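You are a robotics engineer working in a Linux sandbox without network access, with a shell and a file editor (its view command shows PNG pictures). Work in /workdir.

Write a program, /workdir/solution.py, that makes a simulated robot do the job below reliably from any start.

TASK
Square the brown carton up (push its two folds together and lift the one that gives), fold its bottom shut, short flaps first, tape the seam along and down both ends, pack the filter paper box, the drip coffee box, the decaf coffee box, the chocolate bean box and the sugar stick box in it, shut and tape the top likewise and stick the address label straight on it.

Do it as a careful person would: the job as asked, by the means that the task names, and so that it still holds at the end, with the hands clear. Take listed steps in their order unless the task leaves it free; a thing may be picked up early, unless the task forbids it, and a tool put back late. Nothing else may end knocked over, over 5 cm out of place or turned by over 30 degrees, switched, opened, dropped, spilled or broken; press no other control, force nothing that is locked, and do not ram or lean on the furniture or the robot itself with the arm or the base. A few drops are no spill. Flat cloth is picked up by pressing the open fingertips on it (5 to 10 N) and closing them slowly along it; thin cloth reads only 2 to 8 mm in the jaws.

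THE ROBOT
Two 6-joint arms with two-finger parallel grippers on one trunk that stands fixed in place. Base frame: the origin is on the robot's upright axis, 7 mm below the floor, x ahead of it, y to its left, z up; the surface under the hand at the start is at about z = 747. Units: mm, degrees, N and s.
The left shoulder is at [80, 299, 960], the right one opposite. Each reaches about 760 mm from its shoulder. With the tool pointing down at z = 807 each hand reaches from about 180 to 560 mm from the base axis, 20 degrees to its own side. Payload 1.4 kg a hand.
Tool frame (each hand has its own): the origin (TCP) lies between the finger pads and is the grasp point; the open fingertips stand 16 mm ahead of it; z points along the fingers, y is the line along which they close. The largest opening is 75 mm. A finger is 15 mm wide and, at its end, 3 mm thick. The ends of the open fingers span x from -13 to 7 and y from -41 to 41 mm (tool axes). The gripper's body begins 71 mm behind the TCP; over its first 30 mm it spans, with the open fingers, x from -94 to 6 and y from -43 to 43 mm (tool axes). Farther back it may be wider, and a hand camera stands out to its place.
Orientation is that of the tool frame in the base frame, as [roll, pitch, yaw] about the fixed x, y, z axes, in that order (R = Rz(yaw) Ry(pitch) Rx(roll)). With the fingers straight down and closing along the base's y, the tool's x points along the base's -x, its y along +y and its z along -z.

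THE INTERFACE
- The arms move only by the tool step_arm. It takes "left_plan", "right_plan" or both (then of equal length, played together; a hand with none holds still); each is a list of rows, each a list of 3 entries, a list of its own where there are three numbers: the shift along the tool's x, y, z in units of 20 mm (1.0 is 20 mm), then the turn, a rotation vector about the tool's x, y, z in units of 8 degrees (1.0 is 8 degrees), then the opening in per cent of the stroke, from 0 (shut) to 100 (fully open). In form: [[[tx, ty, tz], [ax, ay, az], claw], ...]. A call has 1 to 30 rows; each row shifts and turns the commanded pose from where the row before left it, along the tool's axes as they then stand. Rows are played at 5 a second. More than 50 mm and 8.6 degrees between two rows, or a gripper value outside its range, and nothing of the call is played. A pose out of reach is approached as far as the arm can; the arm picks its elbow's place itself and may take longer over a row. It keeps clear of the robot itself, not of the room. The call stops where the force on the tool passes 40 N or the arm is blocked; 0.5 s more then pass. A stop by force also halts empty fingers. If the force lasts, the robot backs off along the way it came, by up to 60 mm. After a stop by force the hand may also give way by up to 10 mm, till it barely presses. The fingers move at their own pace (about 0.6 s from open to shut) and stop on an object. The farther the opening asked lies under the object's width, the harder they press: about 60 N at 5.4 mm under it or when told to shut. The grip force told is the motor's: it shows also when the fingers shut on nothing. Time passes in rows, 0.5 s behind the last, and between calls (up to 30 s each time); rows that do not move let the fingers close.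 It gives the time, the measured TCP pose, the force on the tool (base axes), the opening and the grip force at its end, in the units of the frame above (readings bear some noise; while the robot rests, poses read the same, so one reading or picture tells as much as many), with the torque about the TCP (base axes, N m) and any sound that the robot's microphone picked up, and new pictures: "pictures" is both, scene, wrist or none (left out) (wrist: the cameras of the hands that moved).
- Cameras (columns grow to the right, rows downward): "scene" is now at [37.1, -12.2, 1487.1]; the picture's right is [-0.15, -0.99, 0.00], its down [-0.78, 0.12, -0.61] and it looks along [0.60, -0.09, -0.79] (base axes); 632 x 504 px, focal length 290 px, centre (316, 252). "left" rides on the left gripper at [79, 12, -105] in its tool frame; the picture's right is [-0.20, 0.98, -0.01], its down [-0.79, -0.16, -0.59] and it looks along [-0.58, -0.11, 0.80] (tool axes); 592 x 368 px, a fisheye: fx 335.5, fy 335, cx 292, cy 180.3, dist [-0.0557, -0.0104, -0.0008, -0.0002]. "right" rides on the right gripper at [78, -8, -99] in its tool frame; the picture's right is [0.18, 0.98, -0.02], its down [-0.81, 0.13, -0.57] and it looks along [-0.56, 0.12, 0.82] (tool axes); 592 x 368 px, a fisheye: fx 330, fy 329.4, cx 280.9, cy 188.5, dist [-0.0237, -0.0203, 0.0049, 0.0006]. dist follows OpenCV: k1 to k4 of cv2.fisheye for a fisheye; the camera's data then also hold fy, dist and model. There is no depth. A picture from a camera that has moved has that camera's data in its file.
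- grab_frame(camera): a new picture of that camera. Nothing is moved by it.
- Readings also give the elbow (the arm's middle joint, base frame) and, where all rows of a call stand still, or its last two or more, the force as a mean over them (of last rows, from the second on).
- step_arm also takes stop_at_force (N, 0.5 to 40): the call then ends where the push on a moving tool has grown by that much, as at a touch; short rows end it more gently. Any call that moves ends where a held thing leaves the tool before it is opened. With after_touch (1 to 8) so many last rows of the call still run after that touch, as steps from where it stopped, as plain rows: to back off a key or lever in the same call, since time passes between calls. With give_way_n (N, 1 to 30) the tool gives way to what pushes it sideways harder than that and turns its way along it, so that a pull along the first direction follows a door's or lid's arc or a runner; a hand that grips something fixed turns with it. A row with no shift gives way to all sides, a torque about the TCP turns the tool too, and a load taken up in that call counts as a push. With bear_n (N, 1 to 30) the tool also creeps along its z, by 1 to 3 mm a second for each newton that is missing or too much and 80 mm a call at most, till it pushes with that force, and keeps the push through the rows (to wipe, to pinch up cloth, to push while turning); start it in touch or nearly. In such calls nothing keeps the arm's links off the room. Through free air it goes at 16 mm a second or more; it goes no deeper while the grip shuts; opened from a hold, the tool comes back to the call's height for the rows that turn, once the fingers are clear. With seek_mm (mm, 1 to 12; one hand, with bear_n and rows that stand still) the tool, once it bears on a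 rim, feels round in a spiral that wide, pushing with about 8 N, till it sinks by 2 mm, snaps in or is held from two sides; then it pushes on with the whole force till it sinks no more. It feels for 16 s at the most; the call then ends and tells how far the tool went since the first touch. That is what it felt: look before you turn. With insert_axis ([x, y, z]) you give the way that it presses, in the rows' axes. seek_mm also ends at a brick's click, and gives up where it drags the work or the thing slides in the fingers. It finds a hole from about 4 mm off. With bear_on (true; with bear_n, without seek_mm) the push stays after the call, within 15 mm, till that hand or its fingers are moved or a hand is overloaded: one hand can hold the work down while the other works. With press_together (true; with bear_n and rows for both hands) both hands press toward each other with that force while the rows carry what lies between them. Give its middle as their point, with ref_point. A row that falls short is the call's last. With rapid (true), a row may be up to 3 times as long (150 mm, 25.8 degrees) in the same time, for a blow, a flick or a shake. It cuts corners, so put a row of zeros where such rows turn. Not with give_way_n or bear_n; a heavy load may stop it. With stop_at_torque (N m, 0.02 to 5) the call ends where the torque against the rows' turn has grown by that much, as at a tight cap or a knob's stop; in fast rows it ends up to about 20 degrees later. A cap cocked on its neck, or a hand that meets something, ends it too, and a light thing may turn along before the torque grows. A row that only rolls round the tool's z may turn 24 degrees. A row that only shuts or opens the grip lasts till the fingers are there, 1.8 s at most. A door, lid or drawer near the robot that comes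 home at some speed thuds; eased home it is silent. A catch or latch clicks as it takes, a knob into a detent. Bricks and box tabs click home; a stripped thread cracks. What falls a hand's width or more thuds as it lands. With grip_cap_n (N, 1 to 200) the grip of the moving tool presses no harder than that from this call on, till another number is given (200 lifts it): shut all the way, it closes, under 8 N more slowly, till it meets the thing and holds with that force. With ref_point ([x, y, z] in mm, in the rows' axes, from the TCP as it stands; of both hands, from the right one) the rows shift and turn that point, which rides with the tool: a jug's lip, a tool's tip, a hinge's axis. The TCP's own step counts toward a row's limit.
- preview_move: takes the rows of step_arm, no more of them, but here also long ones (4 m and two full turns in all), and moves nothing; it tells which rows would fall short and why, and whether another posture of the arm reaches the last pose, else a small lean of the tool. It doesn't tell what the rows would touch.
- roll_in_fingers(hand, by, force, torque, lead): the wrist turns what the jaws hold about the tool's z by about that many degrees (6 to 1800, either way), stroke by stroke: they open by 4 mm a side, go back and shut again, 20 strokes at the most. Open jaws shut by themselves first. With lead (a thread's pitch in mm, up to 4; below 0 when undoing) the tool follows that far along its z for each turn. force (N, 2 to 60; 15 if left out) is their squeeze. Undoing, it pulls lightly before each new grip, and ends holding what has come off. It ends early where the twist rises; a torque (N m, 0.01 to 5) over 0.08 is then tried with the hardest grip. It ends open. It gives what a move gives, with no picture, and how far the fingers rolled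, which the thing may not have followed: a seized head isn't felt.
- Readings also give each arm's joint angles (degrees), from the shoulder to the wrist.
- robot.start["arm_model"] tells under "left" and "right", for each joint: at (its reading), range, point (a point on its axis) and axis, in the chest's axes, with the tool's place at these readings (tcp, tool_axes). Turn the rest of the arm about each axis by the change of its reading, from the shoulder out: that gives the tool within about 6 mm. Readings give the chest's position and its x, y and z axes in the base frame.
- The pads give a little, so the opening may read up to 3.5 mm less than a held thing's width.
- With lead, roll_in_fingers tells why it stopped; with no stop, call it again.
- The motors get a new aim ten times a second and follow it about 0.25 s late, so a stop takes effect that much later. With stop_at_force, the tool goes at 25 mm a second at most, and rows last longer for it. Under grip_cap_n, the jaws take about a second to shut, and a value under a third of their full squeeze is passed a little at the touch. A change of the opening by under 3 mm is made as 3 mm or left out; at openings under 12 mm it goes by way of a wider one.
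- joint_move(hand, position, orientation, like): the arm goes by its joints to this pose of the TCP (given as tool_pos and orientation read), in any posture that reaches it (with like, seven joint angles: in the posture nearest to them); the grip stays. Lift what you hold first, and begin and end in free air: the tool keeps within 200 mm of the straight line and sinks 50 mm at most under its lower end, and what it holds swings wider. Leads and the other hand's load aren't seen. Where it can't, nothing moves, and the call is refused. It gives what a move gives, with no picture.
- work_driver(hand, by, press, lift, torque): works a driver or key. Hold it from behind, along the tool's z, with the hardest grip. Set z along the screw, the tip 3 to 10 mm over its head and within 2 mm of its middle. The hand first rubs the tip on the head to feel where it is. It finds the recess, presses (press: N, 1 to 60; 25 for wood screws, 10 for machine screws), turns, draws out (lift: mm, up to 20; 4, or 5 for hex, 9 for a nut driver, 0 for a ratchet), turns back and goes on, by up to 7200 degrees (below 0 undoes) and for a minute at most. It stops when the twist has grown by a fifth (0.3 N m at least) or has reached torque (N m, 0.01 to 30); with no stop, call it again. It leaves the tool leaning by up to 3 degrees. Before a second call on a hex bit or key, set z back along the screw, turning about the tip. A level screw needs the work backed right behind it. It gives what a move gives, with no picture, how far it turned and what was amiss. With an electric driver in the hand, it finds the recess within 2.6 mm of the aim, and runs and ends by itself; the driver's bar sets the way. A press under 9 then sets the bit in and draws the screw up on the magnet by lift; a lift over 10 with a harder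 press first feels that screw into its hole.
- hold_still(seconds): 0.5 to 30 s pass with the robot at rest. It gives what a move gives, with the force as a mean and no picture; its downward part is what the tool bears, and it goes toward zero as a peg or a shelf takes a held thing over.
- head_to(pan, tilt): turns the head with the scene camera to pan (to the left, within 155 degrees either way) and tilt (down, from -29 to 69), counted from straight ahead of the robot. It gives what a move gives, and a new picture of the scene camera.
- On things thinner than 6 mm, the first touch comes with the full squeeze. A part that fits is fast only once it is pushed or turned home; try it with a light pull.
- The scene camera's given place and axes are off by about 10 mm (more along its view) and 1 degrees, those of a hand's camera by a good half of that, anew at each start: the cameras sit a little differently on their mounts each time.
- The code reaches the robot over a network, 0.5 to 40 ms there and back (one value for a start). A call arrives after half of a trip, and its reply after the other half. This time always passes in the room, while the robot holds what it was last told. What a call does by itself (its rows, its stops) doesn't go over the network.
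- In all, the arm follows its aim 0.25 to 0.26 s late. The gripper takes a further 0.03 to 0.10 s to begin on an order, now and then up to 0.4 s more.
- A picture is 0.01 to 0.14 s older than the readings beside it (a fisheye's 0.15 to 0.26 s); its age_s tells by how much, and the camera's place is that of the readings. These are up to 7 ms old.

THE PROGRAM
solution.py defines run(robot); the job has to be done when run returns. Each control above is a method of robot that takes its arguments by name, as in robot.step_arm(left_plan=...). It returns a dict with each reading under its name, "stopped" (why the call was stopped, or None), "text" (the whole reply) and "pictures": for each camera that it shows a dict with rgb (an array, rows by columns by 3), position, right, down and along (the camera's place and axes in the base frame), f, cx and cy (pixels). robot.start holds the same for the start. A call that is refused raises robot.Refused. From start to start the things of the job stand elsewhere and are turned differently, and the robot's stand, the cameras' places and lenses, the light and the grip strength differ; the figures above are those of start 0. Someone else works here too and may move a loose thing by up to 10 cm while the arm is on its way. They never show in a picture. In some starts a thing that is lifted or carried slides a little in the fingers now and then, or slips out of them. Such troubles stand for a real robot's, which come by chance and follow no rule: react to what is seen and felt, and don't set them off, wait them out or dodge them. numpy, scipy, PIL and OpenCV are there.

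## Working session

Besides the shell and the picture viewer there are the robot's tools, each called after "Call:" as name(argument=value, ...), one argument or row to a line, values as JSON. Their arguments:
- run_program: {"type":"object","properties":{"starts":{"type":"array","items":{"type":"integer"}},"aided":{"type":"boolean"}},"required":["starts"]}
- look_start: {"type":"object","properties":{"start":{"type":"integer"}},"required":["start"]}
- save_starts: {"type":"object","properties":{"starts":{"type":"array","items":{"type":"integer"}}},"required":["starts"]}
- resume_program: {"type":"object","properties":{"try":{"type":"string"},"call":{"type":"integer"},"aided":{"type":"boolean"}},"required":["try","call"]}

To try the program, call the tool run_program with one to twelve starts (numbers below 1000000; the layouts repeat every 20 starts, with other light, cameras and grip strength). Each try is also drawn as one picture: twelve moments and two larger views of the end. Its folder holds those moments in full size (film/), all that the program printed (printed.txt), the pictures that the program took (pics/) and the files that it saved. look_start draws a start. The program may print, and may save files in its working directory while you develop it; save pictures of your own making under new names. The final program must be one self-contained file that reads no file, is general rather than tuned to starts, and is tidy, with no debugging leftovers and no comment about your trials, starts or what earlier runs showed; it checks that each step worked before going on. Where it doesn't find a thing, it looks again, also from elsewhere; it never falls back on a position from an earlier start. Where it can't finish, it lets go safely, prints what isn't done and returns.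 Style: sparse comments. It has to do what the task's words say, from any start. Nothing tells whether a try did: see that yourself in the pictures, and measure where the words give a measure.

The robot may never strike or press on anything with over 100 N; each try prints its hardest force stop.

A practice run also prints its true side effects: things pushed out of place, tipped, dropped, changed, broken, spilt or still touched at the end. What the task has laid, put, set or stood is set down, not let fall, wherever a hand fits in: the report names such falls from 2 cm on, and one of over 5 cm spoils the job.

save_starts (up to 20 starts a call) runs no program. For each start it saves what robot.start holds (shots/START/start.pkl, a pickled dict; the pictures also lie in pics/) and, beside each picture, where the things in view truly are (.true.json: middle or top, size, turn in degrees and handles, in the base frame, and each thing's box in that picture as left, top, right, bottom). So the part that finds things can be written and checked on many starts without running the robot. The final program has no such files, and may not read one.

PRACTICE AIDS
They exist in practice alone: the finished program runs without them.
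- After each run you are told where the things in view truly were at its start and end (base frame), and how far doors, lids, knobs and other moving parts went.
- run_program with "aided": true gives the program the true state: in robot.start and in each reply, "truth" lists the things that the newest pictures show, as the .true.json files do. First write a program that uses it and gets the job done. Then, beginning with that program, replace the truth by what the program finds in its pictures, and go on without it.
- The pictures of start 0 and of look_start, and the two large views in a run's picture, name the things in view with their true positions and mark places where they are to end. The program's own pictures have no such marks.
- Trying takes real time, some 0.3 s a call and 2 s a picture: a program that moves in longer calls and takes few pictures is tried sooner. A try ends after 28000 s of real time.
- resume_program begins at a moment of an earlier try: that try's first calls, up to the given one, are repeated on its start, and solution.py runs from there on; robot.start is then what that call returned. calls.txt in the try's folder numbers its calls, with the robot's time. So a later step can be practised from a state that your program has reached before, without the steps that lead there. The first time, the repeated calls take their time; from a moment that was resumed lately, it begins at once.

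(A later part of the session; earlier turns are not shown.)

Call:
run_program(
  starts=[5,19,233,16,220,222,234,237,244,241,251,248],
  aided=true,
)

```text
start 5: the program ran to its end; ended at 1213 s after 587 calls; force stops 0; side effects: none; picture: runs/080_start5/film.png
truly, at the start (base frame, mm): brown carton middle [448.0, -3.0, 739.0], turned -103.0 degrees; filter paper box middle [717.0, 216.0, 751.0], turned 69.0 degrees; brown carton inside top [405.0, 7.0, 816.0], turned -103.0 degrees; drip coffee box middle [381.0, 185.0, 757.0], turned -86.0 degrees; decaf coffee box middle [511.0, 231.0, 757.0], turned 34.0 degrees; chocolate bean box middle [672.0, 30.0, 754.0], turned 59.0 degrees; sugar stick box middle [629.0, -82.0, 752.0], turned 164.0 degrees; address label middle [453.0, -534.0, 812.0], turned -120.0 degrees; brown carton back bottom flap middle [329.0, -130.0, 748.0], turned to 0.0 degrees (shut 90.0, open 0.0); brown carton right bottom flap middle [325.0, -165.0, 742.0], turned to -0.0 degrees (shut 90.0, open 0.0); brown carton back wall middle [415.0, -149.0, 748.0], turned to 178.0 degrees (shut 90.0, open 0.0); brown carton front bottom flap middle [362.0, 16.0, 739.0], turned to 0.0 degrees (shut 90.0, open 0.0); brown carton left bottom flap middle [373.0, 50.0, 746.0], turned to 0.0 degrees (shut 90.0, open 0.0); brown carton back top flap middle [502.0, -169.0, 748.0], turned to 0.0 degrees (shut 90.0, open 0.0); brown carton left wall middle [456.0, 31.0, 746.0], turned to 2.0 degrees (shut 90.0, open 0.0); brown carton front top flap middle [535.0, -23.0, 739.0], turned to 0.0 degrees (shut 90.0, open 0.0)
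truly, at the end (base frame, mm): brown carton middle [534.0, 124.0, 790.0], turned -93.0 degrees; filter paper box middle [687.0, 229.0, 751.0], turned 45.0 degrees; decaf coffee box middle [585.0, 390.0, 757.0], turned -34.0 degrees; address label middle [453.0, -534.0, 812.0], turned -120.0 degrees; label feeder middle [481.0, -551.0, 775.0], turned -120.0 degrees; red tape gun middle [500.0, -356.0, 766.0], turned -11.0 degrees; roast sample tin middle [328.0, -820.0, 768.0], turned -97.0 degrees; slate coaster middle [509.0, 678.0, 741.0], turned -33.0 degrees
truly, parts that move: brown carton back bottom flap turns from 90 (shut) to 0 (open) degrees: 0 at the start, -0.7 to 90.6 on the way, 90.4 at the end; brown carton right bottom flap turns from 90 (shut) to 0 (open) degrees: -0 at the start, -0 to 168.9 on the way, 97.1 at the end; brown carton back wall turns from 90 (shut) to 0 (open) degrees: 178 at the start, 45 to 178 on the way, 87.7 at the end; brown carton front bottom flap turns from 90 (shut) to 0 (open) degrees: 0 at the start, -4.1 to 90.6 on the way, 90.5 at the end; brown carton left bottom flap turns from 90 (shut) to 0 (open) degrees: 0 at the start, 0 to 166.5 on the way, 95.8 at the end; brown carton back top flap turns from 90 (shut) to 0 (open) degrees: 0 at the start, -0.1 to 1.3 on the way, 0.8 at the end; brown carton left wall turns from 90 (shut) to 0 (open) degrees: 2 at the start, 2 to 135 on the way, 92.3 at the end; brown carton front top flap turns from 90 (shut) to 0 (open) degrees: 0 at the start, -1.3 to 2 on the way, -1 at the end
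Trouble: stopped in row 6 (left hand): the held thing left the tool; the commanded pose is now the measured one.
Trouble: stopped in row 5 (left hand): the held thing left the tool; the commanded pose is now the measured one.
Trouble: stopped in row 1 (left hand): the held thing left the tool; the commanded pose is now the measured one.
Trouble: the filter paper box does not go down into its place.
Trouble: the filter paper box is not where it was.
Trouble: the left hand missed the filter paper box.
Trouble: the left hand cannot reach [660. 222. 820.].

start 19: the program ran to its end; ended at 1511 s after 800 calls; force stops 2, the hardest at 40 N; side effects: mo gun on the floor; picture: runs/080_start19/film.png
truly, at the start (base frame, mm): brown carton middle [453.0, 51.0, 751.0], turned -79.0 degrees; filter paper box middle [604.0, 338.0, 764.0], turned 106.0 degrees; brown carton inside top [409.0, 42.0, 828.0], turned -79.0 degrees; drip coffee box middle [490.0, 414.0, 770.0], turned -164.0 degrees; decaf coffee box middle [624.0, 152.0, 770.0], turned 144.0 degrees; chocolate bean box middle [452.0, 256.0, 767.0], turned 63.0 degrees; sugar stick box middle [346.0, 280.0, 765.0], turned 2.0 degrees; address label middle [488.0, -471.0, 825.0], turned -81.0 degrees; brown carton front bottom flap middle [366.0, 34.0, 751.0], turned to 0.0 degrees (shut 90.0, open 0.0); brown carton back bottom flap middle [394.0, -113.0, 761.0], turned to 0.0 degrees (shut 90.0, open 0.0); brown carton left bottom flap middle [363.0, 69.0, 758.0], turned to 0.0 degrees (shut 90.0, open 0.0); brown carton back wall middle [481.0, -96.0, 761.0], turned to 178.0 degrees (shut 90.0, open 0.0); brown carton left wall middle [447.0, 85.0, 758.0], turned to 2.0 degrees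 (shut 90.0, open 0.0); slate coaster middle [328.0, 694.0, 754.0], turned 24.0 degrees; brown carton front top flap middle [541.0, 67.0, 751.0], turned to 0.0 degrees (shut 90.0, open 0.0); brown carton left top flap middle [530.0, 101.0, 758.0], turned to 0.0 degrees (shut 90.0, open 0.0)
truly, at the end (base frame, mm): brown carton middle [564.0, 101.0, 802.0], turned -96.0 degrees; address label middle [488.0, -471.0, 825.0], turned -81.0 degrees; label feeder middle [520.0, -465.0, 787.0], turned -81.0 degrees; brown carton left wall middle [499.0, 218.0, 802.0], turned to 87.8 degrees (shut 90.0, open 0.0); brown carton left top flap middle [497.0, 180.0, 850.0], turned to 88.6 degrees (shut 90.0, open 0.0)
truly, parts that move: brown carton front bottom flap turns from 90 (shut) to 0 (open) degrees: 0 at the start, -4.2 to 90.6 on the way, 90.1 at the end; brown carton back bottom flap turns from 90 (shut) to 0 (open) degrees: 0 at the start, -1.4 to 90.7 on the way, 90.1 at the end; brown carton left bottom flap turns from 90 (shut) to 0 (open) degrees: 0 at the start, 0 to 166.7 on the way, 90 at the end; brown carton back wall turns from 90 (shut) to 0 (open) degrees: 178 at the start, 45 to 178 on the way, 92.2 at the end; brown carton left wall turns from 90 (shut) to 0 (open) degrees: 2 at the start, 2 to 135 on the way, 87.8 at the end; brown carton front top flap turns from 90 (shut) to 0 (open) degrees: 0 at the start, -0.6 to 90.3 on the way, 51.9 at the end; brown carton left top flap turns from 90 (shut) to 0 (open) degrees: 0 at the start, 0 to 108.6 on the way, 88.6 at the end; brown carton back top flap turns from 90 (shut) to 0 (open) degrees: 0 at the start, 0 to 90.3 on the way, 52.7 at the end
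Trouble: stopped in row 4 (left hand): the force on the tool passed its limit at 40 N (the readings are from after the stop); the commanded pose is now the measured one.
Trouble: the tape does not take on the carton.
Trouble: the tape gun is not seen in the right hand.
Trouble: the tape gun is not seen in the right hand.
Trouble: the drip coffee box is not where it was.
Trouble: stopped in row 2 (right hand): the force on the tool passed its limit at 40 N (the readings are from after the stop); the commanded pose is now the measured one.
Trouble: the tape gun is nowhere to be seen.
Trouble: the tape gun is nowhere to be seen.
Trouble: the tape gun is nowhere to be seen.

start 233: the program ran to its end; ended at 777 s after 396 calls; force stops 0; side effects: none; picture: runs/080_start233/film.png
truly, at the start (base frame, mm): brown carton middle [428.0, 175.0, 742.0], turned -72.0 degrees; filter paper box middle [425.0, 499.0, 755.0], turned -152.0 degrees; brown carton inside top [385.0, 161.0, 819.0], turned -72.0 degrees; drip coffee box middle [292.0, 434.0, 761.0], turned -10.0 degrees; decaf coffee box middle [433.0, 380.0, 761.0], turned 36.0 degrees; chocolate bean box middle [568.0, 323.0, 758.0], turned 143.0 degrees; sugar stick box middle [235.0, 265.0, 756.0], turned 68.0 degrees; address label middle [380.0, -372.0, 816.0], turned -72.0 degrees; brown carton back bottom flap middle [390.0, 5.0, 751.0], turned to 0.0 degrees (shut 90.0, open 0.0); brown carton front bottom flap middle [343.0, 148.0, 742.0], turned to 0.0 degrees (shut 90.0, open 0.0); brown carton left bottom flap middle [336.0, 182.0, 749.0], turned to 0.0 degrees (shut 90.0, open 0.0); brown carton back wall middle [474.0, 33.0, 751.0], turned to 178.0 degrees (shut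 90.0, open 0.0); brown carton left wall middle [417.0, 208.0, 749.0], turned to 2.0 degrees (shut 90.0, open 0.0); red tape gun middle [466.0, -186.0, 770.0], turned 15.0 degrees; brown carton back top flap middle [559.0, 60.0, 751.0], turned to 0.0 degrees (shut 90.0, open 0.0); brown carton front top flap middle [512.0, 203.0, 742.0], turned to 0.0 degrees (shut 90.0, open 0.0)
truly, at the end (base frame, mm): address label middle [380.0, -372.0, 816.0], turned -72.0 degrees; label feeder middle [412.0, -362.0, 778.0], turned -72.0 degrees; roast sample tin middle [416.0, -670.0, 772.0], turned -86.0 degrees; roast sample tin middle [421.0, -745.0, 772.0], turned -86.0 degrees; riser knob middle [506.0, -660.0, 750.0], turned -86.0 degrees
truly, parts that move: brown carton back bottom flap turns from 90 (shut) to 0 (open) degrees: 0 at the start, -1.4 to 90.6 on the way, 90.5 at the end; brown carton front bottom flap turns from 90 (shut) to 0 (open) degrees: 0 at the start, -4 to 90.6 on the way, 90.5 at the end; brown carton left bottom flap turns from 90 (shut) to 0 (open) degrees: 0 at the start, 0 to 166.3 on the way, 98.6 at the end; brown carton back wall turns from 90 (shut) to 0 (open) degrees: 178 at the start, 45 to 178 on the way, 87.8 at the end; brown carton left wall turns from 90 (shut) to 0 (open) degrees: 2 at the start, 2 to 135 on the way, 92.2 at the end; brown carton back top flap turns from 90 (shut) to 0 (open) degrees: 0 at the start, -0.2 to 1.5 on the way, 0.2 at the end; brown carton front top flap turns from 90 (shut) to 0 (open) degrees: 0 at the start, -0.1 to 1.9 on the way, -0.1 at the end; brown carton left top flap turns from 90 (shut) to 0 (open) degrees: 0 at the start, 0 to 0 on the way, -0 at the end
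Trouble: stopped in row 6 (left hand): the held thing left the tool; the commanded pose is now the measured one.
Trouble: the carton is not where it was.
Trouble: the tape gun is nowhere to be seen.
Trouble: the tape gun is nowhere to be seen.

start 16: the program ran to its end; ended at 1611 s after 861 calls; force stops 0; side effects: none; picture: runs/080_start16/film.png
truly, at the start (base frame, mm): filter paper box middle [467.0, 252.0, 751.0], turned -142.0 degrees; brown carton inside top [470.0, 82.0, 816.0], turned -101.0 degrees; drip coffee box middle [695.0, 86.0, 757.0], turned -82.0 degrees; decaf coffee box middle [611.0, 336.0, 757.0], turned 14.0 degrees; chocolate bean box middle [472.0, 468.0, 754.0], turned -146.0 degrees; sugar stick box middle [672.0, 237.0, 752.0], turned 15.0 degrees; address label middle [592.0, -439.0, 812.0], turned -75.0 degrees; brown carton back bottom flap middle [399.0, -57.0, 748.0], turned to 0.0 degrees (shut 90.0, open 0.0); brown carton right bottom flap middle [396.0, -92.0, 742.0], turned to -0.0 degrees (shut 90.0, open 0.0); brown carton left bottom flap middle [436.0, 124.0, 746.0], turned to 0.0 degrees (shut 90.0, open 0.0); brown carton front bottom flap middle [426.0, 90.0, 739.0], turned to 0.0 degrees (shut 90.0, open 0.0); brown carton back wall middle [486.0, -73.0, 748.0], turned to 178.0 degrees (shut 90.0, open 0.0); brown carton left wall middle [520.0, 109.0, 746.0], turned to 2.0 degrees (shut 90.0, open 0.0); red tape gun middle [492.0, -253.0, 766.0], turned -7.0 degrees; brown carton back top flap middle [574.0, -90.0, 748.0], turned to 0.0 degrees (shut 90.0, open 0.0); brown carton left top flap middle [603.0, 93.0, 746.0], turned to 0.0 degrees (shut 90.0, open 0.0)
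truly, at the end (base frame, mm): brown carton middle [564.0, 97.0, 790.0], turned -94.0 degrees; brown carton inside top [488.0, 103.0, 745.0], turned -94.0 degrees; roast sample tin middle [471.0, -737.0, 768.0], turned -90.0 degrees; red tape gun middle [499.0, -251.0, 766.0], turned -3.0 degrees
truly, parts that move: brown carton back bottom flap turns from 90 (shut) to 0 (open) degrees: 0 at the start, -1.8 to 90.8 on the way, 90.1 at the end; brown carton right bottom flap turns from 90 (shut) to 0 (open) degrees: -0 at the start, -0 to 168.9 on the way, 89.8 at the end; brown carton left bottom flap turns from 90 (shut) to 0 (open) degrees: 0 at the start, 0 to 164.7 on the way, 89.7 at the end; brown carton front bottom flap turns from 90 (shut) to 0 (open) degrees: 0 at the start, -3.7 to 90.7 on the way, 90.1 at the end; brown carton back wall turns from 90 (shut) to 0 (open) degrees: 178 at the start, 45 to 178 on the way, 87.6 at the end; brown carton left wall turns from 90 (shut) to 0 (open) degrees: 2 at the start, 2 to 135 on the way, 92.4 at the end; brown carton back top flap turns from 90 (shut) to 0 (open) degrees: 0 at the start, 0 to 90.3 on the way, 90.3 at the end; brown carton left top flap turns from 90 (shut) to 0 (open) degrees: 0 at the start, -0.1 to 111.8 on the way, 90 at the end

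start 220: the program ran to its end; ended at 1240 s after 624 calls; force stops 0; side effects: none; picture: runs/080_start220/film.png
truly, at the start (base frame, mm): brown carton middle [436.0, 54.0, 739.0], turned -94.0 degrees; filter paper box middle [618.0, 102.0, 751.0], turned 123.0 degrees; brown carton inside top [392.0, 57.0, 816.0], turned -94.0 degrees; drip coffee box middle [556.0, 224.0, 757.0], turned -10.0 degrees; decaf coffee box middle [620.0, 367.0, 757.0], turned 90.0 degrees; chocolate bean box middle [439.0, 298.0, 754.0], turned 178.0 degrees; sugar stick box middle [324.0, 360.0, 752.0], turned 8.0 degrees; address label middle [374.0, -428.0, 812.0], turned -94.0 degrees; brown carton back bottom flap middle [338.0, -90.0, 748.0], turned to 0.0 degrees (shut 90.0, open 0.0); brown carton left bottom flap middle [354.0, 95.0, 745.0], turned to 0.0 degrees (shut 90.0, open 0.0); brown carton front bottom flap middle [348.0, 60.0, 739.0], turned to 0.0 degrees (shut 90.0, open 0.0); brown carton left wall middle [439.0, 89.0, 745.0], turned to 2.0 degrees (shut 90.0, open 0.0); brown carton back wall middle [427.0, -95.0, 748.0], turned to 178.0 degrees (shut 90.0, open 0.0); brown carton left top flap middle [523.0, 84.0, 745.0], turned to 0.0 degrees (shut 90.0, open 0.0); brown carton back top flap middle [516.0, -101.0, 748.0], turned to 0.0 degrees (shut 90.0, open 0.0); brown carton front top flap middle [525.0, 49.0, 739.0], turned to 0.0 degrees (shut 90.0, open 0.0)
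truly, at the end (base frame, mm): brown carton middle [538.0, 128.0, 789.0], turned -93.0 degrees; filter paper box middle [640.0, 110.0, 751.0], turned 114.0 degrees; address label middle [374.0, -428.0, 812.0], turned -94.0 degrees; label feeder middle [407.0, -430.0, 775.0], turned -94.0 degrees; brown carton left top flap middle [467.0, 246.0, 874.0], turned to 0.4 degrees (shut 90.0, open 0.0); brown carton back top flap middle [386.0, 142.0, 878.0], turned to 1.0 degrees (shut 90.0, open 0.0); roast sample tin middle [350.0, -766.0, 768.0], turned -94.0 degrees; brown carton left wall middle [467.0, 247.0, 789.0], turned to 92.1 degrees (shut 90.0, open 0.0); red tape gun middle [472.0, -283.0, 766.0], turned 7.0 degrees; brown carton back wall middle [385.0, 142.0, 789.0], turned to 87.9 degrees (shut 90.0, open 0.0); brown carton left bottom flap middle [464.0, 209.0, 746.0], turned to 94.7 degrees (shut 90.0, open 0.0); riser knob middle [440.0, -768.0, 746.0], turned -94.0 degrees; roast sample tin middle [345.0, -841.0, 768.0], turned -94.0 degrees
truly, parts that move: brown carton back bottom flap turns from 90 (shut) to 0 (open) degrees: 0 at the start, -1.4 to 90.6 on the way, 90.4 at the end; brown carton left bottom flap turns from 90 (shut) to 0 (open) degrees: 0 at the start, 0 to 162.6 on the way, 94.7 at the end; brown carton front bottom flap turns from 90 (shut) to 0 (open) degrees: 0 at the start, -3.6 to 90.6 on the way, 90.6 at the end; brown carton left wall turns from 90 (shut) to 0 (open) degrees: 2 at the start, 2 to 106.6 on the way, 92.1 at the end; brown carton back wall turns from 90 (shut) to 0 (open) degrees: 178 at the start, 45 to 178 on the way, 87.9 at the end; brown carton left top flap turns from 90 (shut) to 0 (open) degrees: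 0 at the start, 0 to 0.4 on the way, 0.4 at the end; brown carton back top flap turns from 90 (shut) to 0 (open) degrees: 0 at the start, 0 to 1.3 on the way, 1 at the end; brown carton front top flap turns from 90 (shut) to 0 (open) degrees: 0 at the start, -0.2 to 1.8 on the way, -0.1 at the end
Trouble: the tape gun is not seen in the right hand.
Trouble: the filter paper box is not where it was.
Trouble: the left hand cannot reach [594.  75. 829.].
Trouble: the left hand cannot reach [595.  77. 829.].
Trouble: the left hand cannot reach [593.  75. 829.].
Trouble: the filter paper box is not where it was.

start 222: the program ran to its end; ended at 1512 s after 823 calls; force stops 0; side effects: none; picture: runs/080_start222/film.png
truly, at the start (base frame, mm): brown carton middle [474.0, 68.0, 750.0], turned -86.0 degrees; filter paper box middle [576.0, 374.0, 763.0], turned -96.0 degrees; brown carton inside top [429.0, 66.0, 827.0], turned -86.0 degrees; drip coffee box middle [399.0, 393.0, 769.0], turned 10.0 degrees; decaf coffee box middle [638.0, 207.0, 769.0], turned 67.0 degrees; chocolate bean box middle [309.0, 209.0, 766.0], turned 112.0 degrees; sugar stick box middle [455.0, 256.0, 764.0], turned 112.0 degrees; address label middle [471.0, -418.0, 824.0], turned -86.0 degrees; brown carton back bottom flap middle [394.0, -87.0, 760.0], turned to 0.0 degrees (shut 90.0, open 0.0); brown carton front bottom flap middle [385.0, 63.0, 750.0], turned to 0.0 degrees (shut 90.0, open 0.0); brown carton left bottom flap middle [387.0, 98.0, 757.0], turned to 0.0 degrees (shut 90.0, open 0.0); brown carton back wall middle [483.0, -81.0, 760.0], turned to 178.0 degrees (shut 90.0, open 0.0); brown carton left wall middle [471.0, 103.0, 757.0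], turned to 2.0 degrees (shut 90.0, open 0.0); brown carton back top flap middle [571.0, -76.0, 760.0], turned to 0.0 degrees (shut 90.0, open 0.0); brown carton left top flap middle [556.0, 109.0, 757.0], turned to 0.0 degrees (shut 90.0, open 0.0); brown carton front top flap middle [562.0, 74.0, 750.0], turned to 0.0 degrees (shut 90.0, open 0.0)
truly, at the end (base frame, mm): brown carton middle [569.0, 94.0, 801.0], turned -93.0 degrees; address label middle [466.0, 95.0, 854.0], turned -3.0 degrees; label feeder middle [504.0, -416.0, 786.0], turned -86.0 degrees; slate coaster middle [391.0, 739.0, 753.0], turned -12.0 degrees; brown carton left wall middle [497.0, 212.0, 801.0], turned to 92.4 degrees (shut 90.0, open 0.0); roast sample tin middle [489.0, -756.0, 780.0], turned -86.0 degrees; brown carton left top flap middle [494.0, 174.0, 848.0], turned to 89.9 degrees (shut 90.0, open 0.0)
truly, parts that move: brown carton back bottom flap turns from 90 (shut) to 0 (open) degrees: 0 at the start, -1.4 to 90.6 on the way, 90.1 at the end; brown carton front bottom flap turns from 90 (shut) to 0 (open) degrees: 0 at the start, -5.3 to 90.6 on the way, 90.1 at the end; brown carton left bottom flap turns from 90 (shut) to 0 (open) degrees: 0 at the start, -0.2 to 165.7 on the way, 89.9 at the end; brown carton back wall turns from 90 (shut) to 0 (open) degrees: 178 at the start, 45 to 178 on the way, 87.6 at the end; brown carton left wall turns from 90 (shut) to 0 (open) degrees: 2 at the start, 2 to 135 on the way, 92.4 at the end; brown carton back top flap turns from 90 (shut) to 0 (open) degrees: 0 at the start, 0 to 90.3 on the way, 90.3 at the end; brown carton left top flap turns from 90 (shut) to 0 (open) degrees: 0 at the start, 0 to 111.9 on the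 way, 89.9 at the end; brown carton front top flap turns from 90 (shut) to 0 (open) degrees: 0 at the start, -0.3 to 90.3 on the way, 90.2 at the end

start 234: the program ran to its end; ended at 1577 s after 833 calls; force stops 0; side effects: none; picture: runs/080_start234/film.png
truly, at the start (base frame, mm): brown carton middle [522.0, 124.0, 733.0], turned -91.0 degrees; filter paper box middle [623.0, 397.0, 745.0], turned -27.0 degrees; brown carton inside top [477.0, 124.0, 809.0], turned -91.0 degrees; drip coffee box middle [528.0, 298.0, 751.0], turned -19.0 degrees; decaf coffee box middle [510.0, 453.0, 751.0], turned -164.0 degrees; chocolate bean box middle [700.0, 189.0, 748.0], turned 25.0 degrees; sugar stick box middle [405.0, 401.0, 746.0], turned 147.0 degrees; address label middle [482.0, -361.0, 806.0], turned -91.0 degrees; brown carton back bottom flap middle [431.0, -25.0, 742.0], turned to 0.0 degrees (shut 90.0, open 0.0); brown carton front bottom flap middle [433.0, 125.0, 733.0], turned to 0.0 degrees (shut 90.0, open 0.0); brown carton left bottom flap middle [438.0, 160.0, 739.0], turned to 0.0 degrees (shut 90.0, open 0.0); brown carton back wall middle [519.0, -26.0, 742.0], turned to 178.0 degrees (shut 90.0, open 0.0); brown carton left wall middle [523.0, 159.0, 739.0], turned to 2.0 degrees (shut 90.0, open 0.0); brown carton back top flap middle [608.0, -28.0, 742.0], turned to 0.0 degrees (shut 90.0, open 0.0); brown carton left top flap middle [608.0, 157.0, 739.0], turned to 0.0 degrees (shut 90.0, open 0.0); red tape gun middle [553.0, -222.0, 760.0], turned 9.0 degrees
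truly, at the end (base frame, mm): brown carton middle [567.0, 90.0, 783.0], turned -95.0 degrees; address label middle [464.0, 97.0, 836.0], turned -6.0 degrees; label feeder middle [515.0, -361.0, 768.0], turned -91.0 degrees; roast sample tin middle [473.0, -700.0, 762.0], turned -91.0 degrees
truly, parts that move: brown carton back bottom flap turns from 90 (shut) to 0 (open) degrees: 0 at the start, -1.4 to 90.6 on the way, 90.1 at the end; brown carton front bottom flap turns from 90 (shut) to 0 (open) degrees: 0 at the start, -3.4 to 90.6 on the way, 90.1 at the end; brown carton left bottom flap turns from 90 (shut) to 0 (open) degrees: 0 at the start, 0 to 167.4 on the way, 90 at the end; brown carton back wall turns from 90 (shut) to 0 (open) degrees: 178 at the start, 45 to 178 on the way, 88.1 at the end; brown carton left wall turns from 90 (shut) to 0 (open) degrees: 2 at the start, 2 to 135 on the way, 91.9 at the end; brown carton back top flap turns from 90 (shut) to 0 (open) degrees: 0 at the start, 0 to 90.3 on the way, 90.3 at the end; brown carton left top flap turns from 90 (shut) to 0 (open) degrees: 0 at the start, 0 to 107.8 on the way, 90 at the end; brown carton front top flap turns from 90 (shut) to 0 (open) degrees: 0 at the start, -0.2 to 90.3 on the way, 90.2 at the end
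Trouble: the drip coffee box is not where it was.

start 237: the program ran to its end; ended at 1523 s after 814 calls; force stops 0; side effects: none; picture: runs/080_start237/film.png
truly, at the start (base frame, mm): brown carton middle [359.0, 160.0, 744.0], turned -91.0 degrees; filter paper box middle [316.0, 493.0, 756.0], turned -42.0 degrees; brown carton inside top [314.0, 160.0, 821.0], turned -91.0 degrees; drip coffee box middle [563.0, 357.0, 762.0], turned -92.0 degrees; decaf coffee box middle [559.0, 493.0, 762.0], turned -62.0 degrees; chocolate bean box middle [406.0, 351.0, 759.0], turned 61.0 degrees; sugar stick box middle [265.0, 384.0, 757.0], turned 64.0 degrees; address label middle [473.0, -351.0, 817.0], turned -102.0 degrees; brown carton back bottom flap middle [269.0, 11.0, 753.0], turned to 0.0 degrees (shut 90.0, open 0.0); brown carton back wall middle [358.0, 10.0, 753.0], turned to 178.0 degrees (shut 90.0, open 0.0); brown carton front bottom flap middle [270.0, 160.0, 744.0], turned to 0.0 degrees (shut 90.0, open 0.0); brown carton left bottom flap middle [274.0, 196.0, 751.0], turned to 0.0 degrees (shut 90.0, open 0.0); brown carton back top flap middle [446.0, 9.0, 753.0], turned to 0.0 degrees (shut 90.0, open 0.0); brown carton left wall middle [359.0, 195.0, 751.0], turned to 2.0 degrees (shut 90.0, open 0.0); brown carton front top flap middle [448.0, 159.0, 744.0], turned to 0.0 degrees (shut 90.0, open 0.0); brown carton left top flap middle [444.0, 194.0, 751.0], turned to 0.0 degrees (shut 90.0, open 0.0)
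truly, at the end (base frame, mm): brown carton middle [565.0, 93.0, 795.0], turned -96.0 degrees; address label middle [464.0, 98.0, 847.0], turned -6.0 degrees; roast sample tin middle [384.0, -679.0, 773.0], turned -89.0 degrees; label feeder middle [505.0, -358.0, 780.0], turned -102.0 degrees; riser knob middle [475.0, -726.0, 751.0], turned -89.0 degrees; brown carton left wall middle [499.0, 213.0, 795.0], turned to 90.8 degrees (shut 90.0, open 0.0); roast sample tin middle [388.0, -829.0, 773.0], turned -89.0 degrees; brown carton left top flap middle [495.0, 175.0, 841.0], turned to 89.9 degrees (shut 90.0, open 0.0)
truly, parts that move: brown carton back bottom flap turns from 90 (shut) to 0 (open) degrees: 0 at the start, 0 to 90.8 on the way, 90.1 at the end; brown carton back wall turns from 90 (shut) to 0 (open) degrees: 178 at the start, 48.8 to 178 on the way, 89.2 at the end; brown carton front bottom flap turns from 90 (shut) to 0 (open) degrees: 0 at the start, -3.6 to 90.8 on the way, 90.1 at the end; brown carton left bottom flap turns from 90 (shut) to 0 (open) degrees: 0 at the start, 0 to 167 on the way, 90 at the end; brown carton back top flap turns from 90 (shut) to 0 (open) degrees: 0 at the start, -0.1 to 90.3 on the way, 90.3 at the end; brown carton left wall turns from 90 (shut) to 0 (open) degrees: 2 at the start, 2 to 131.2 on the way, 90.8 at the end; brown carton front top flap turns from 90 (shut) to 0 (open) degrees: 0 at the start, 0 to 90.3 on the way, 90.2 at the end; brown carton left top flap turns from 90 (shut) to 0 (open) degrees: 0 at the start, 0 to 109.4 on the way, 89.9 at the end

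start 244: the program ran to its end; ended at 1531 s after 823 calls; force stops 0; side effects: none; picture: runs/080_start244/film.png
truly, at the start (base frame, mm): brown carton middle [342.0, 140.0, 747.0], turned -76.0 degrees; filter paper box middle [582.0, 485.0, 759.0], turned -145.0 degrees; brown carton inside top [298.0, 130.0, 823.0], turned -76.0 degrees; drip coffee box middle [590.0, 333.0, 765.0], turned 47.0 degrees; decaf coffee box middle [332.0, 370.0, 765.0], turned 13.0 degrees; chocolate bean box middle [457.0, 396.0, 762.0], turned -18.0 degrees; sugar stick box middle [462.0, 328.0, 760.0], turned 176.0 degrees; address label middle [307.0, -377.0, 820.0], turned -80.0 degrees; brown carton back bottom flap middle [291.0, -27.0, 756.0], turned to 0.0 degrees (shut 90.0, open 0.0); brown carton back wall middle [378.0, -5.0, 756.0], turned to 178.0 degrees (shut 90.0, open 0.0); brown carton front bottom flap middle [255.0, 119.0, 747.0], turned to 0.0 degrees (shut 90.0, open 0.0); brown carton left bottom flap middle [251.0, 154.0, 753.0], turned to 0.0 degrees (shut 90.0, open 0.0); brown carton left wall middle [333.0, 174.0, 753.0], turned to 2.0 degrees (shut 90.0, open 0.0); brown carton back top flap middle [464.0, 16.0, 756.0], turned to 0.0 degrees (shut 90.0, open 0.0); brown carton front top flap middle [428.0, 162.0, 747.0], turned to 0.0 degrees (shut 90.0, open 0.0); brown carton left top flap middle [416.0, 195.0, 753.0], turned to 0.0 degrees (shut 90.0, open 0.0)
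truly, at the end (base frame, mm): brown carton middle [568.0, 95.0, 797.0], turned -93.0 degrees; address label middle [465.0, 96.0, 850.0], turned -4.0 degrees; label feeder middle [339.0, -372.0, 782.0], turned -80.0 degrees; roast sample tin middle [418.0, -685.0, 776.0], turned -89.0 degrees; roast sample tin middle [419.0, -760.0, 776.0], turned -89.0 degrees; slate coaster middle [412.0, 759.0, 749.0], turned -38.0 degrees; brown carton left wall middle [498.0, 214.0, 797.0], turned to 91.9 degrees (shut 90.0, open 0.0); brown carton left top flap middle [494.0, 176.0, 844.0], turned to 89.9 degrees (shut 90.0, open 0.0)
truly, parts that move: brown carton back bottom flap turns from 90 (shut) to 0 (open) degrees: 0 at the start, -1.4 to 90.6 on the way, 90 at the end; brown carton back wall turns from 90 (shut) to 0 (open) degrees: 178 at the start, 45 to 178 on the way, 88.1 at the end; brown carton front bottom flap turns from 90 (shut) to 0 (open) degrees: 0 at the start, -4.8 to 90.6 on the way, 90.1 at the end; brown carton left bottom flap turns from 90 (shut) to 0 (open) degrees: 0 at the start, 0 to 164.5 on the way, 90.1 at the end; brown carton left wall turns from 90 (shut) to 0 (open) degrees: 2 at the start, 2 to 135 on the way, 91.9 at the end; brown carton back top flap turns from 90 (shut) to 0 (open) degrees: 0 at the start, -0.3 to 90.3 on the way, 90.3 at the end; brown carton front top flap turns from 90 (shut) to 0 (open) degrees: 0 at the start, -0.2 to 90.3 on the way, 90.2 at the end; brown carton left top flap turns from 90 (shut) to 0 (open) degrees: 0 at the start, 0 to 111.4 on the way, 89.9 at the end
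Trouble: the decaf coffee box is not where it was.

start 241: the program ran to its end; ended at 652 s after 358 calls; force stops 0; side effects: none; picture: runs/080_start241/film.png
truly, at the start (base frame, mm): brown carton middle [354.0, 103.0, 741.0], turned -84.0 degrees; filter paper box middle [308.0, 304.0, 754.0], turned 111.0 degrees; brown carton inside top [310.0, 98.0, 818.0], turned -84.0 degrees; drip coffee box middle [225.0, 457.0, 760.0], turned -135.0 degrees; decaf coffee box middle [415.0, 260.0, 760.0], turned 167.0 degrees; chocolate bean box middle [363.0, 435.0, 757.0], turned 42.0 degrees; sugar stick box middle [210.0, 302.0, 755.0], turned -25.0 degrees; address label middle [371.0, -383.0, 815.0], turned -84.0 degrees; brown carton back bottom flap middle [281.0, -55.0, 750.0], turned to 0.0 degrees (shut 90.0, open 0.0); brown carton front bottom flap middle [266.0, 94.0, 741.0], turned to 0.0 degrees (shut 90.0, open 0.0); brown carton back wall middle [369.0, -46.0, 750.0], turned to 178.0 degrees (shut 90.0, open 0.0); brown carton left bottom flap middle [266.0, 129.0, 748.0], turned to 0.0 degrees (shut 90.0, open 0.0); brown carton left wall middle [351.0, 138.0, 748.0], turned to 2.0 degrees (shut 90.0, open 0.0); brown carton back top flap middle [458.0, -38.0, 750.0], turned to 0.0 degrees (shut 90.0, open 0.0); brown carton front top flap middle [443.0, 112.0, 741.0], turned to 0.0 degrees (shut 90.0, open 0.0); brown carton left top flap middle [435.0, 146.0, 748.0], turned to 0.0 degrees (shut 90.0, open 0.0)
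truly, at the end (base frame, mm): address label middle [371.0, -383.0, 815.0], turned -84.0 degrees; label feeder middle [404.0, -380.0, 777.0], turned -84.0 degrees; roast sample tin middle [402.0, -721.0, 771.0], turned -84.0 degrees; red tape gun middle [434.0, -235.0, 769.0], turned 3.0 degrees; roast sample tin middle [409.0, -795.0, 771.0], turned -84.0 degrees; riser knob middle [491.0, -708.0, 749.0], turned -84.0 degrees
truly, parts that move: brown carton back bottom flap turns from 90 (shut) to 0 (open) degrees: 0 at the start, -1.4 to 90.6 on the way, 52.5 at the end; brown carton front bottom flap turns from 90 (shut) to 0 (open) degrees: 0 at the start, -4.6 to 90.6 on the way, 52.5 at the end; brown carton back wall turns from 90 (shut) to 0 (open) degrees: 178 at the start, 45 to 178 on the way, 87.6 at the end; brown carton left bottom flap turns from 90 (shut) to 0 (open) degrees: 0 at the start, 0 to 165.2 on the way, 98.4 at the end; brown carton left wall turns from 90 (shut) to 0 (open) degrees: 2 at the start, 2 to 135 on the way, 92.4 at the end; brown carton back top flap turns from 90 (shut) to 0 (open) degrees: 0 at the start, 0 to 1.6 on the way, 1 at the end; brown carton front top flap turns from 90 (shut) to 0 (open) degrees: 0 at the start, -1 to 1.8 on the way, 0.6 at the end; brown carton left top flap turns from 90 (shut) to 0 (open) degrees: 0 at the start, 0 to 0 on the way, -0 at the end
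Trouble: stopped in row 4 (right hand): the held thing left the tool; the commanded pose is now the measured one.
Trouble: the tape gun is not seen in the right hand.
Trouble: the tape gun is not seen in the right hand.
Trouble: the tape gun is not seen in the right hand.

start 251: the program ran to its end; ended at 1726 s after 962 calls; force stops 0; side effects: none; picture: runs/080_start251/film.png
truly, at the start (base frame, mm): brown carton middle [444.0, 29.0, 750.0], turned -73.0 degrees; filter paper box middle [346.0, 245.0, 763.0], turned -111.0 degrees; brown carton inside top [401.0, 16.0, 827.0], turned -73.0 degrees; drip coffee box middle [657.0, 179.0, 769.0], turned -15.0 degrees; decaf coffee box middle [597.0, 368.0, 769.0], turned -159.0 degrees; chocolate bean box middle [489.0, 391.0, 766.0], turned 97.0 degrees; sugar stick box middle [518.0, 215.0, 764.0], turned 179.0 degrees; address label middle [537.0, -470.0, 824.0], turned -102.0 degrees; red tape gun middle [493.0, -291.0, 778.0], turned 3.0 degrees; label feeder middle [570.0, -477.0, 786.0], turned -102.0 degrees; brown carton right bottom flap middle [417.0, -173.0, 753.0], turned to -0.0 degrees (shut 90.0, open 0.0); brown carton back bottom flap middle [403.0, -141.0, 760.0], turned to 0.0 degrees (shut 90.0, open 0.0); slate coaster middle [421.0, 711.0, 753.0], turned -52.0 degrees; brown carton back wall middle [488.0, -115.0, 760.0], turned to 178.0 degrees (shut 90.0, open 0.0); roast sample tin middle [396.0, -780.0, 780.0], turned -92.0 degrees
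truly, at the end (base frame, mm): brown carton middle [570.0, 93.0, 801.0], turned -94.0 degrees; brown carton inside top [493.0, 98.0, 756.0], turned -94.0 degrees; slate coaster middle [421.0, 711.0, 753.0], turned -52.0 degrees; label feeder middle [570.0, -477.0, 786.0], turned -102.0 degrees; roast sample tin middle [396.0, -780.0, 780.0], turned -92.0 degrees; red tape gun middle [495.0, -289.0, 778.0], turned 5.0 degrees; brown carton left wall middle [501.0, 212.0, 801.0], turned to 91.7 degrees (shut 90.0, open 0.0); brown carton left top flap middle [497.0, 174.0, 848.0], turned to 89.9 degrees (shut 90.0, open 0.0)
truly, parts that move: brown carton right bottom flap turns from 90 (shut) to 0 (open) degrees: -0 at the start, -0 to 169 on the way, 89.7 at the end; brown carton back bottom flap turns from 90 (shut) to 0 (open) degrees: 0 at the start, -1.5 to 90.7 on the way, 90 at the end; brown carton back wall turns from 90 (shut) to 0 (open) degrees: 178 at the start, 45 to 178 on the way, 88.3 at the end; brown carton left wall turns from 90 (shut) to 0 (open) degrees: 2 at the start, 2 to 135 on the way, 91.7 at the end; brown carton left bottom flap turns from 90 (shut) to 0 (open) degrees: 0 at the start, 0 to 164 on the way, 89.7 at the end; brown carton left top flap turns from 90 (shut) to 0 (open) degrees: 0 at the start, -0.4 to 110.9 on the way, 89.9 at the end; brown carton front bottom flap turns from 90 (shut) to 0 (open) degrees: 0 at the start, -3.6 to 90.7 on the way, 90 at the end; brown carton front top flap turns from 90 (shut) to 0 (open) degrees: 0 at the start, -0.5 to 90.3 on the way, 90.2 at the end
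Trouble: the long flaps do not fold.

start 248: the program ran to its end; ended at 1080 s after 512 calls; force stops 0; side effects: none; picture: runs/080_start248/film.png
truly, at the start (base frame, mm): filter paper box middle [657.0, -17.0, 760.0], turned 79.0 degrees; brown carton inside top [455.0, 143.0, 824.0], turned -115.0 degrees; drip coffee box middle [442.0, 455.0, 766.0], turned -165.0 degrees; decaf coffee box middle [717.0, 367.0, 766.0], turned -49.0 degrees; chocolate bean box middle [690.0, 193.0, 763.0], turned 107.0 degrees; sugar stick box middle [381.0, 359.0, 761.0], turned 69.0 degrees; address label middle [367.0, -433.0, 821.0], turned -115.0 degrees; label feeder middle [397.0, -447.0, 783.0], turned -115.0 degrees; red tape gun middle [463.0, -267.0, 775.0], turned -16.0 degrees; brown carton left bottom flap middle [434.0, 192.0, 754.0], turned to 0.0 degrees (shut 90.0, open 0.0); brown carton front bottom flap middle [415.0, 161.0, 747.0], turned to 0.0 degrees (shut 90.0, open 0.0); brown carton left wall middle [511.0, 156.0, 754.0], turned to 2.0 degrees (shut 90.0, open 0.0); brown carton back bottom flap middle [353.0, 25.0, 756.0], turned to 0.0 degrees (shut 90.0, open 0.0); brown carton right bottom flap middle [341.0, -8.0, 750.0], turned to -0.0 degrees (shut 90.0, open 0.0); brown carton back wall middle [433.0, -12.0, 756.0], turned to 178.0 degrees (shut 90.0, open 0.0); brown carton left top flap middle [588.0, 120.0, 754.0], turned to 0.0 degrees (shut 90.0, open 0.0)
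truly, at the end (base frame, mm): filter paper box middle [587.0, 483.0, 760.0], turned -82.0 degrees; drip coffee box middle [423.0, 524.0, 766.0], turned -166.0 degrees; decaf coffee box middle [635.0, 411.0, 766.0], turned 49.0 degrees; chocolate bean box middle [447.0, 361.0, 770.0], turned 152.0 degrees; sugar stick box middle [452.0, 436.0, 761.0], turned 2.0 degrees; address label middle [367.0, -433.0, 821.0], turned -115.0 degrees; label feeder middle [397.0, -447.0, 783.0], turned -115.0 degrees; roast sample tin middle [421.0, -752.0, 777.0], turned -92.0 degrees; red tape gun middle [467.0, -264.0, 775.0], turned -14.0 degrees
truly, parts that move: brown carton left bottom flap turns from 90 (shut) to 0 (open) degrees: 0 at the start, 0 to 165 on the way, 95.8 at the end; brown carton front bottom flap turns from 90 (shut) to 0 (open) degrees: 0 at the start, -4.9 to 90.6 on the way, 90.5 at the end; brown carton left wall turns from 90 (shut) to 0 (open) degrees: 2 at the start, 2 to 135 on the way, 92.4 at the end; brown carton back bottom flap turns from 90 (shut) to 0 (open) degrees: 0 at the start, -1.4 to 90.6 on the way, 90.4 at the end; brown carton right bottom flap turns from 90 (shut) to 0 (open) degrees: -0 at the start, -0 to 169.4 on the way, 99.3 at the end; brown carton back wall turns from 90 (shut) to 0 (open) degrees: 178 at the start, 45 to 178 on the way, 87.6 at the end; brown carton left top flap turns from 90 (shut) to 0 (open) degrees: 0 at the start, 0 to 1.7 on the way, 1.5 at the end; brown carton right wall turns from 90 (shut) to 0 (open) degrees: 2 at the start, 2 to 135 on the way, 92.4 at the end
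Trouble: the sugar stick box is not where it was.
Trouble: the sugar stick box is not where it was.
Trouble: the left hand missed the filter paper box.
Trouble: the left hand cannot reach [599. 471. 812.].
Trouble: the left hand cannot reach [603. 472. 812.].
Trouble: the left hand cannot reach [599. 471. 812.].
```

```bash
cd /workdir && wc -l src/*.py && cat lg && ls | head -80
```

```text
   304 src/boxes.py
   192 src/calib.py
    51 src/cam.py
   261 src/fold.py
   148 src/kin.py
   207 src/label.py
   115 src/main.py
    95 src/move.py
   230 src/plan.py
   228 src/rig.py
   432 src/see.py
   217 src/tape.py
   103 src/things.py
  2583 total
#!/bin/bash
# lg run start [fromstep] [tostep] ; T=1 shows tape lines
f=/workdir/runs/$1_start$2/log.txt; [ $1 = d ] && f=/tmp/dry_start$2/log.txt
awk -v a=${3:-1} -v b=${4:-99} '/^STEP/{s=$2} s>=a&&s<=b' $f | { [ -n "$T" ] && cat || grep -v '^>'; } | grep -vE '^(flap |  fist|calib|\{.left)' | sed -E 's/ +/ /g; s/\[ /[/g; s/ \]/]/g; s/\. / /g; s/\.\]/]/g; s/-0([] ])/0\1/g; s/ (coffee|paper|bean|stick) box//g; s/; the commanded pose is now the measured one//; s/<genexpr>:[0-9]+ //; s/ tilt (0|90) *$//' | cut -c1-${W:-150}
L
__pycache__
an1.py
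an10.py
an11.py
an12.py
an13.py
an14.py
an2.py
an3.py
an4.py
an5.py
an6.py
an7.py
an8.py
an9.py
ba.py
ba2.py
ba3.py
cal
ck
crop.py
cst.py
dbg.py
dbg2.py
dev.py
dry.py
dryall.sh
dsum
ed.py
evc.py
evg.py
exp
lay.py
lf
lg
mk.sh
mkseen.py
mont.py
mv.py
old
pics
pv.py
recal.py
runs
sfm.py
shots
solution.py
src
start0
t.py
t1.py
t2.py
t3.py
tl
tsee.py
v
vw.py
```

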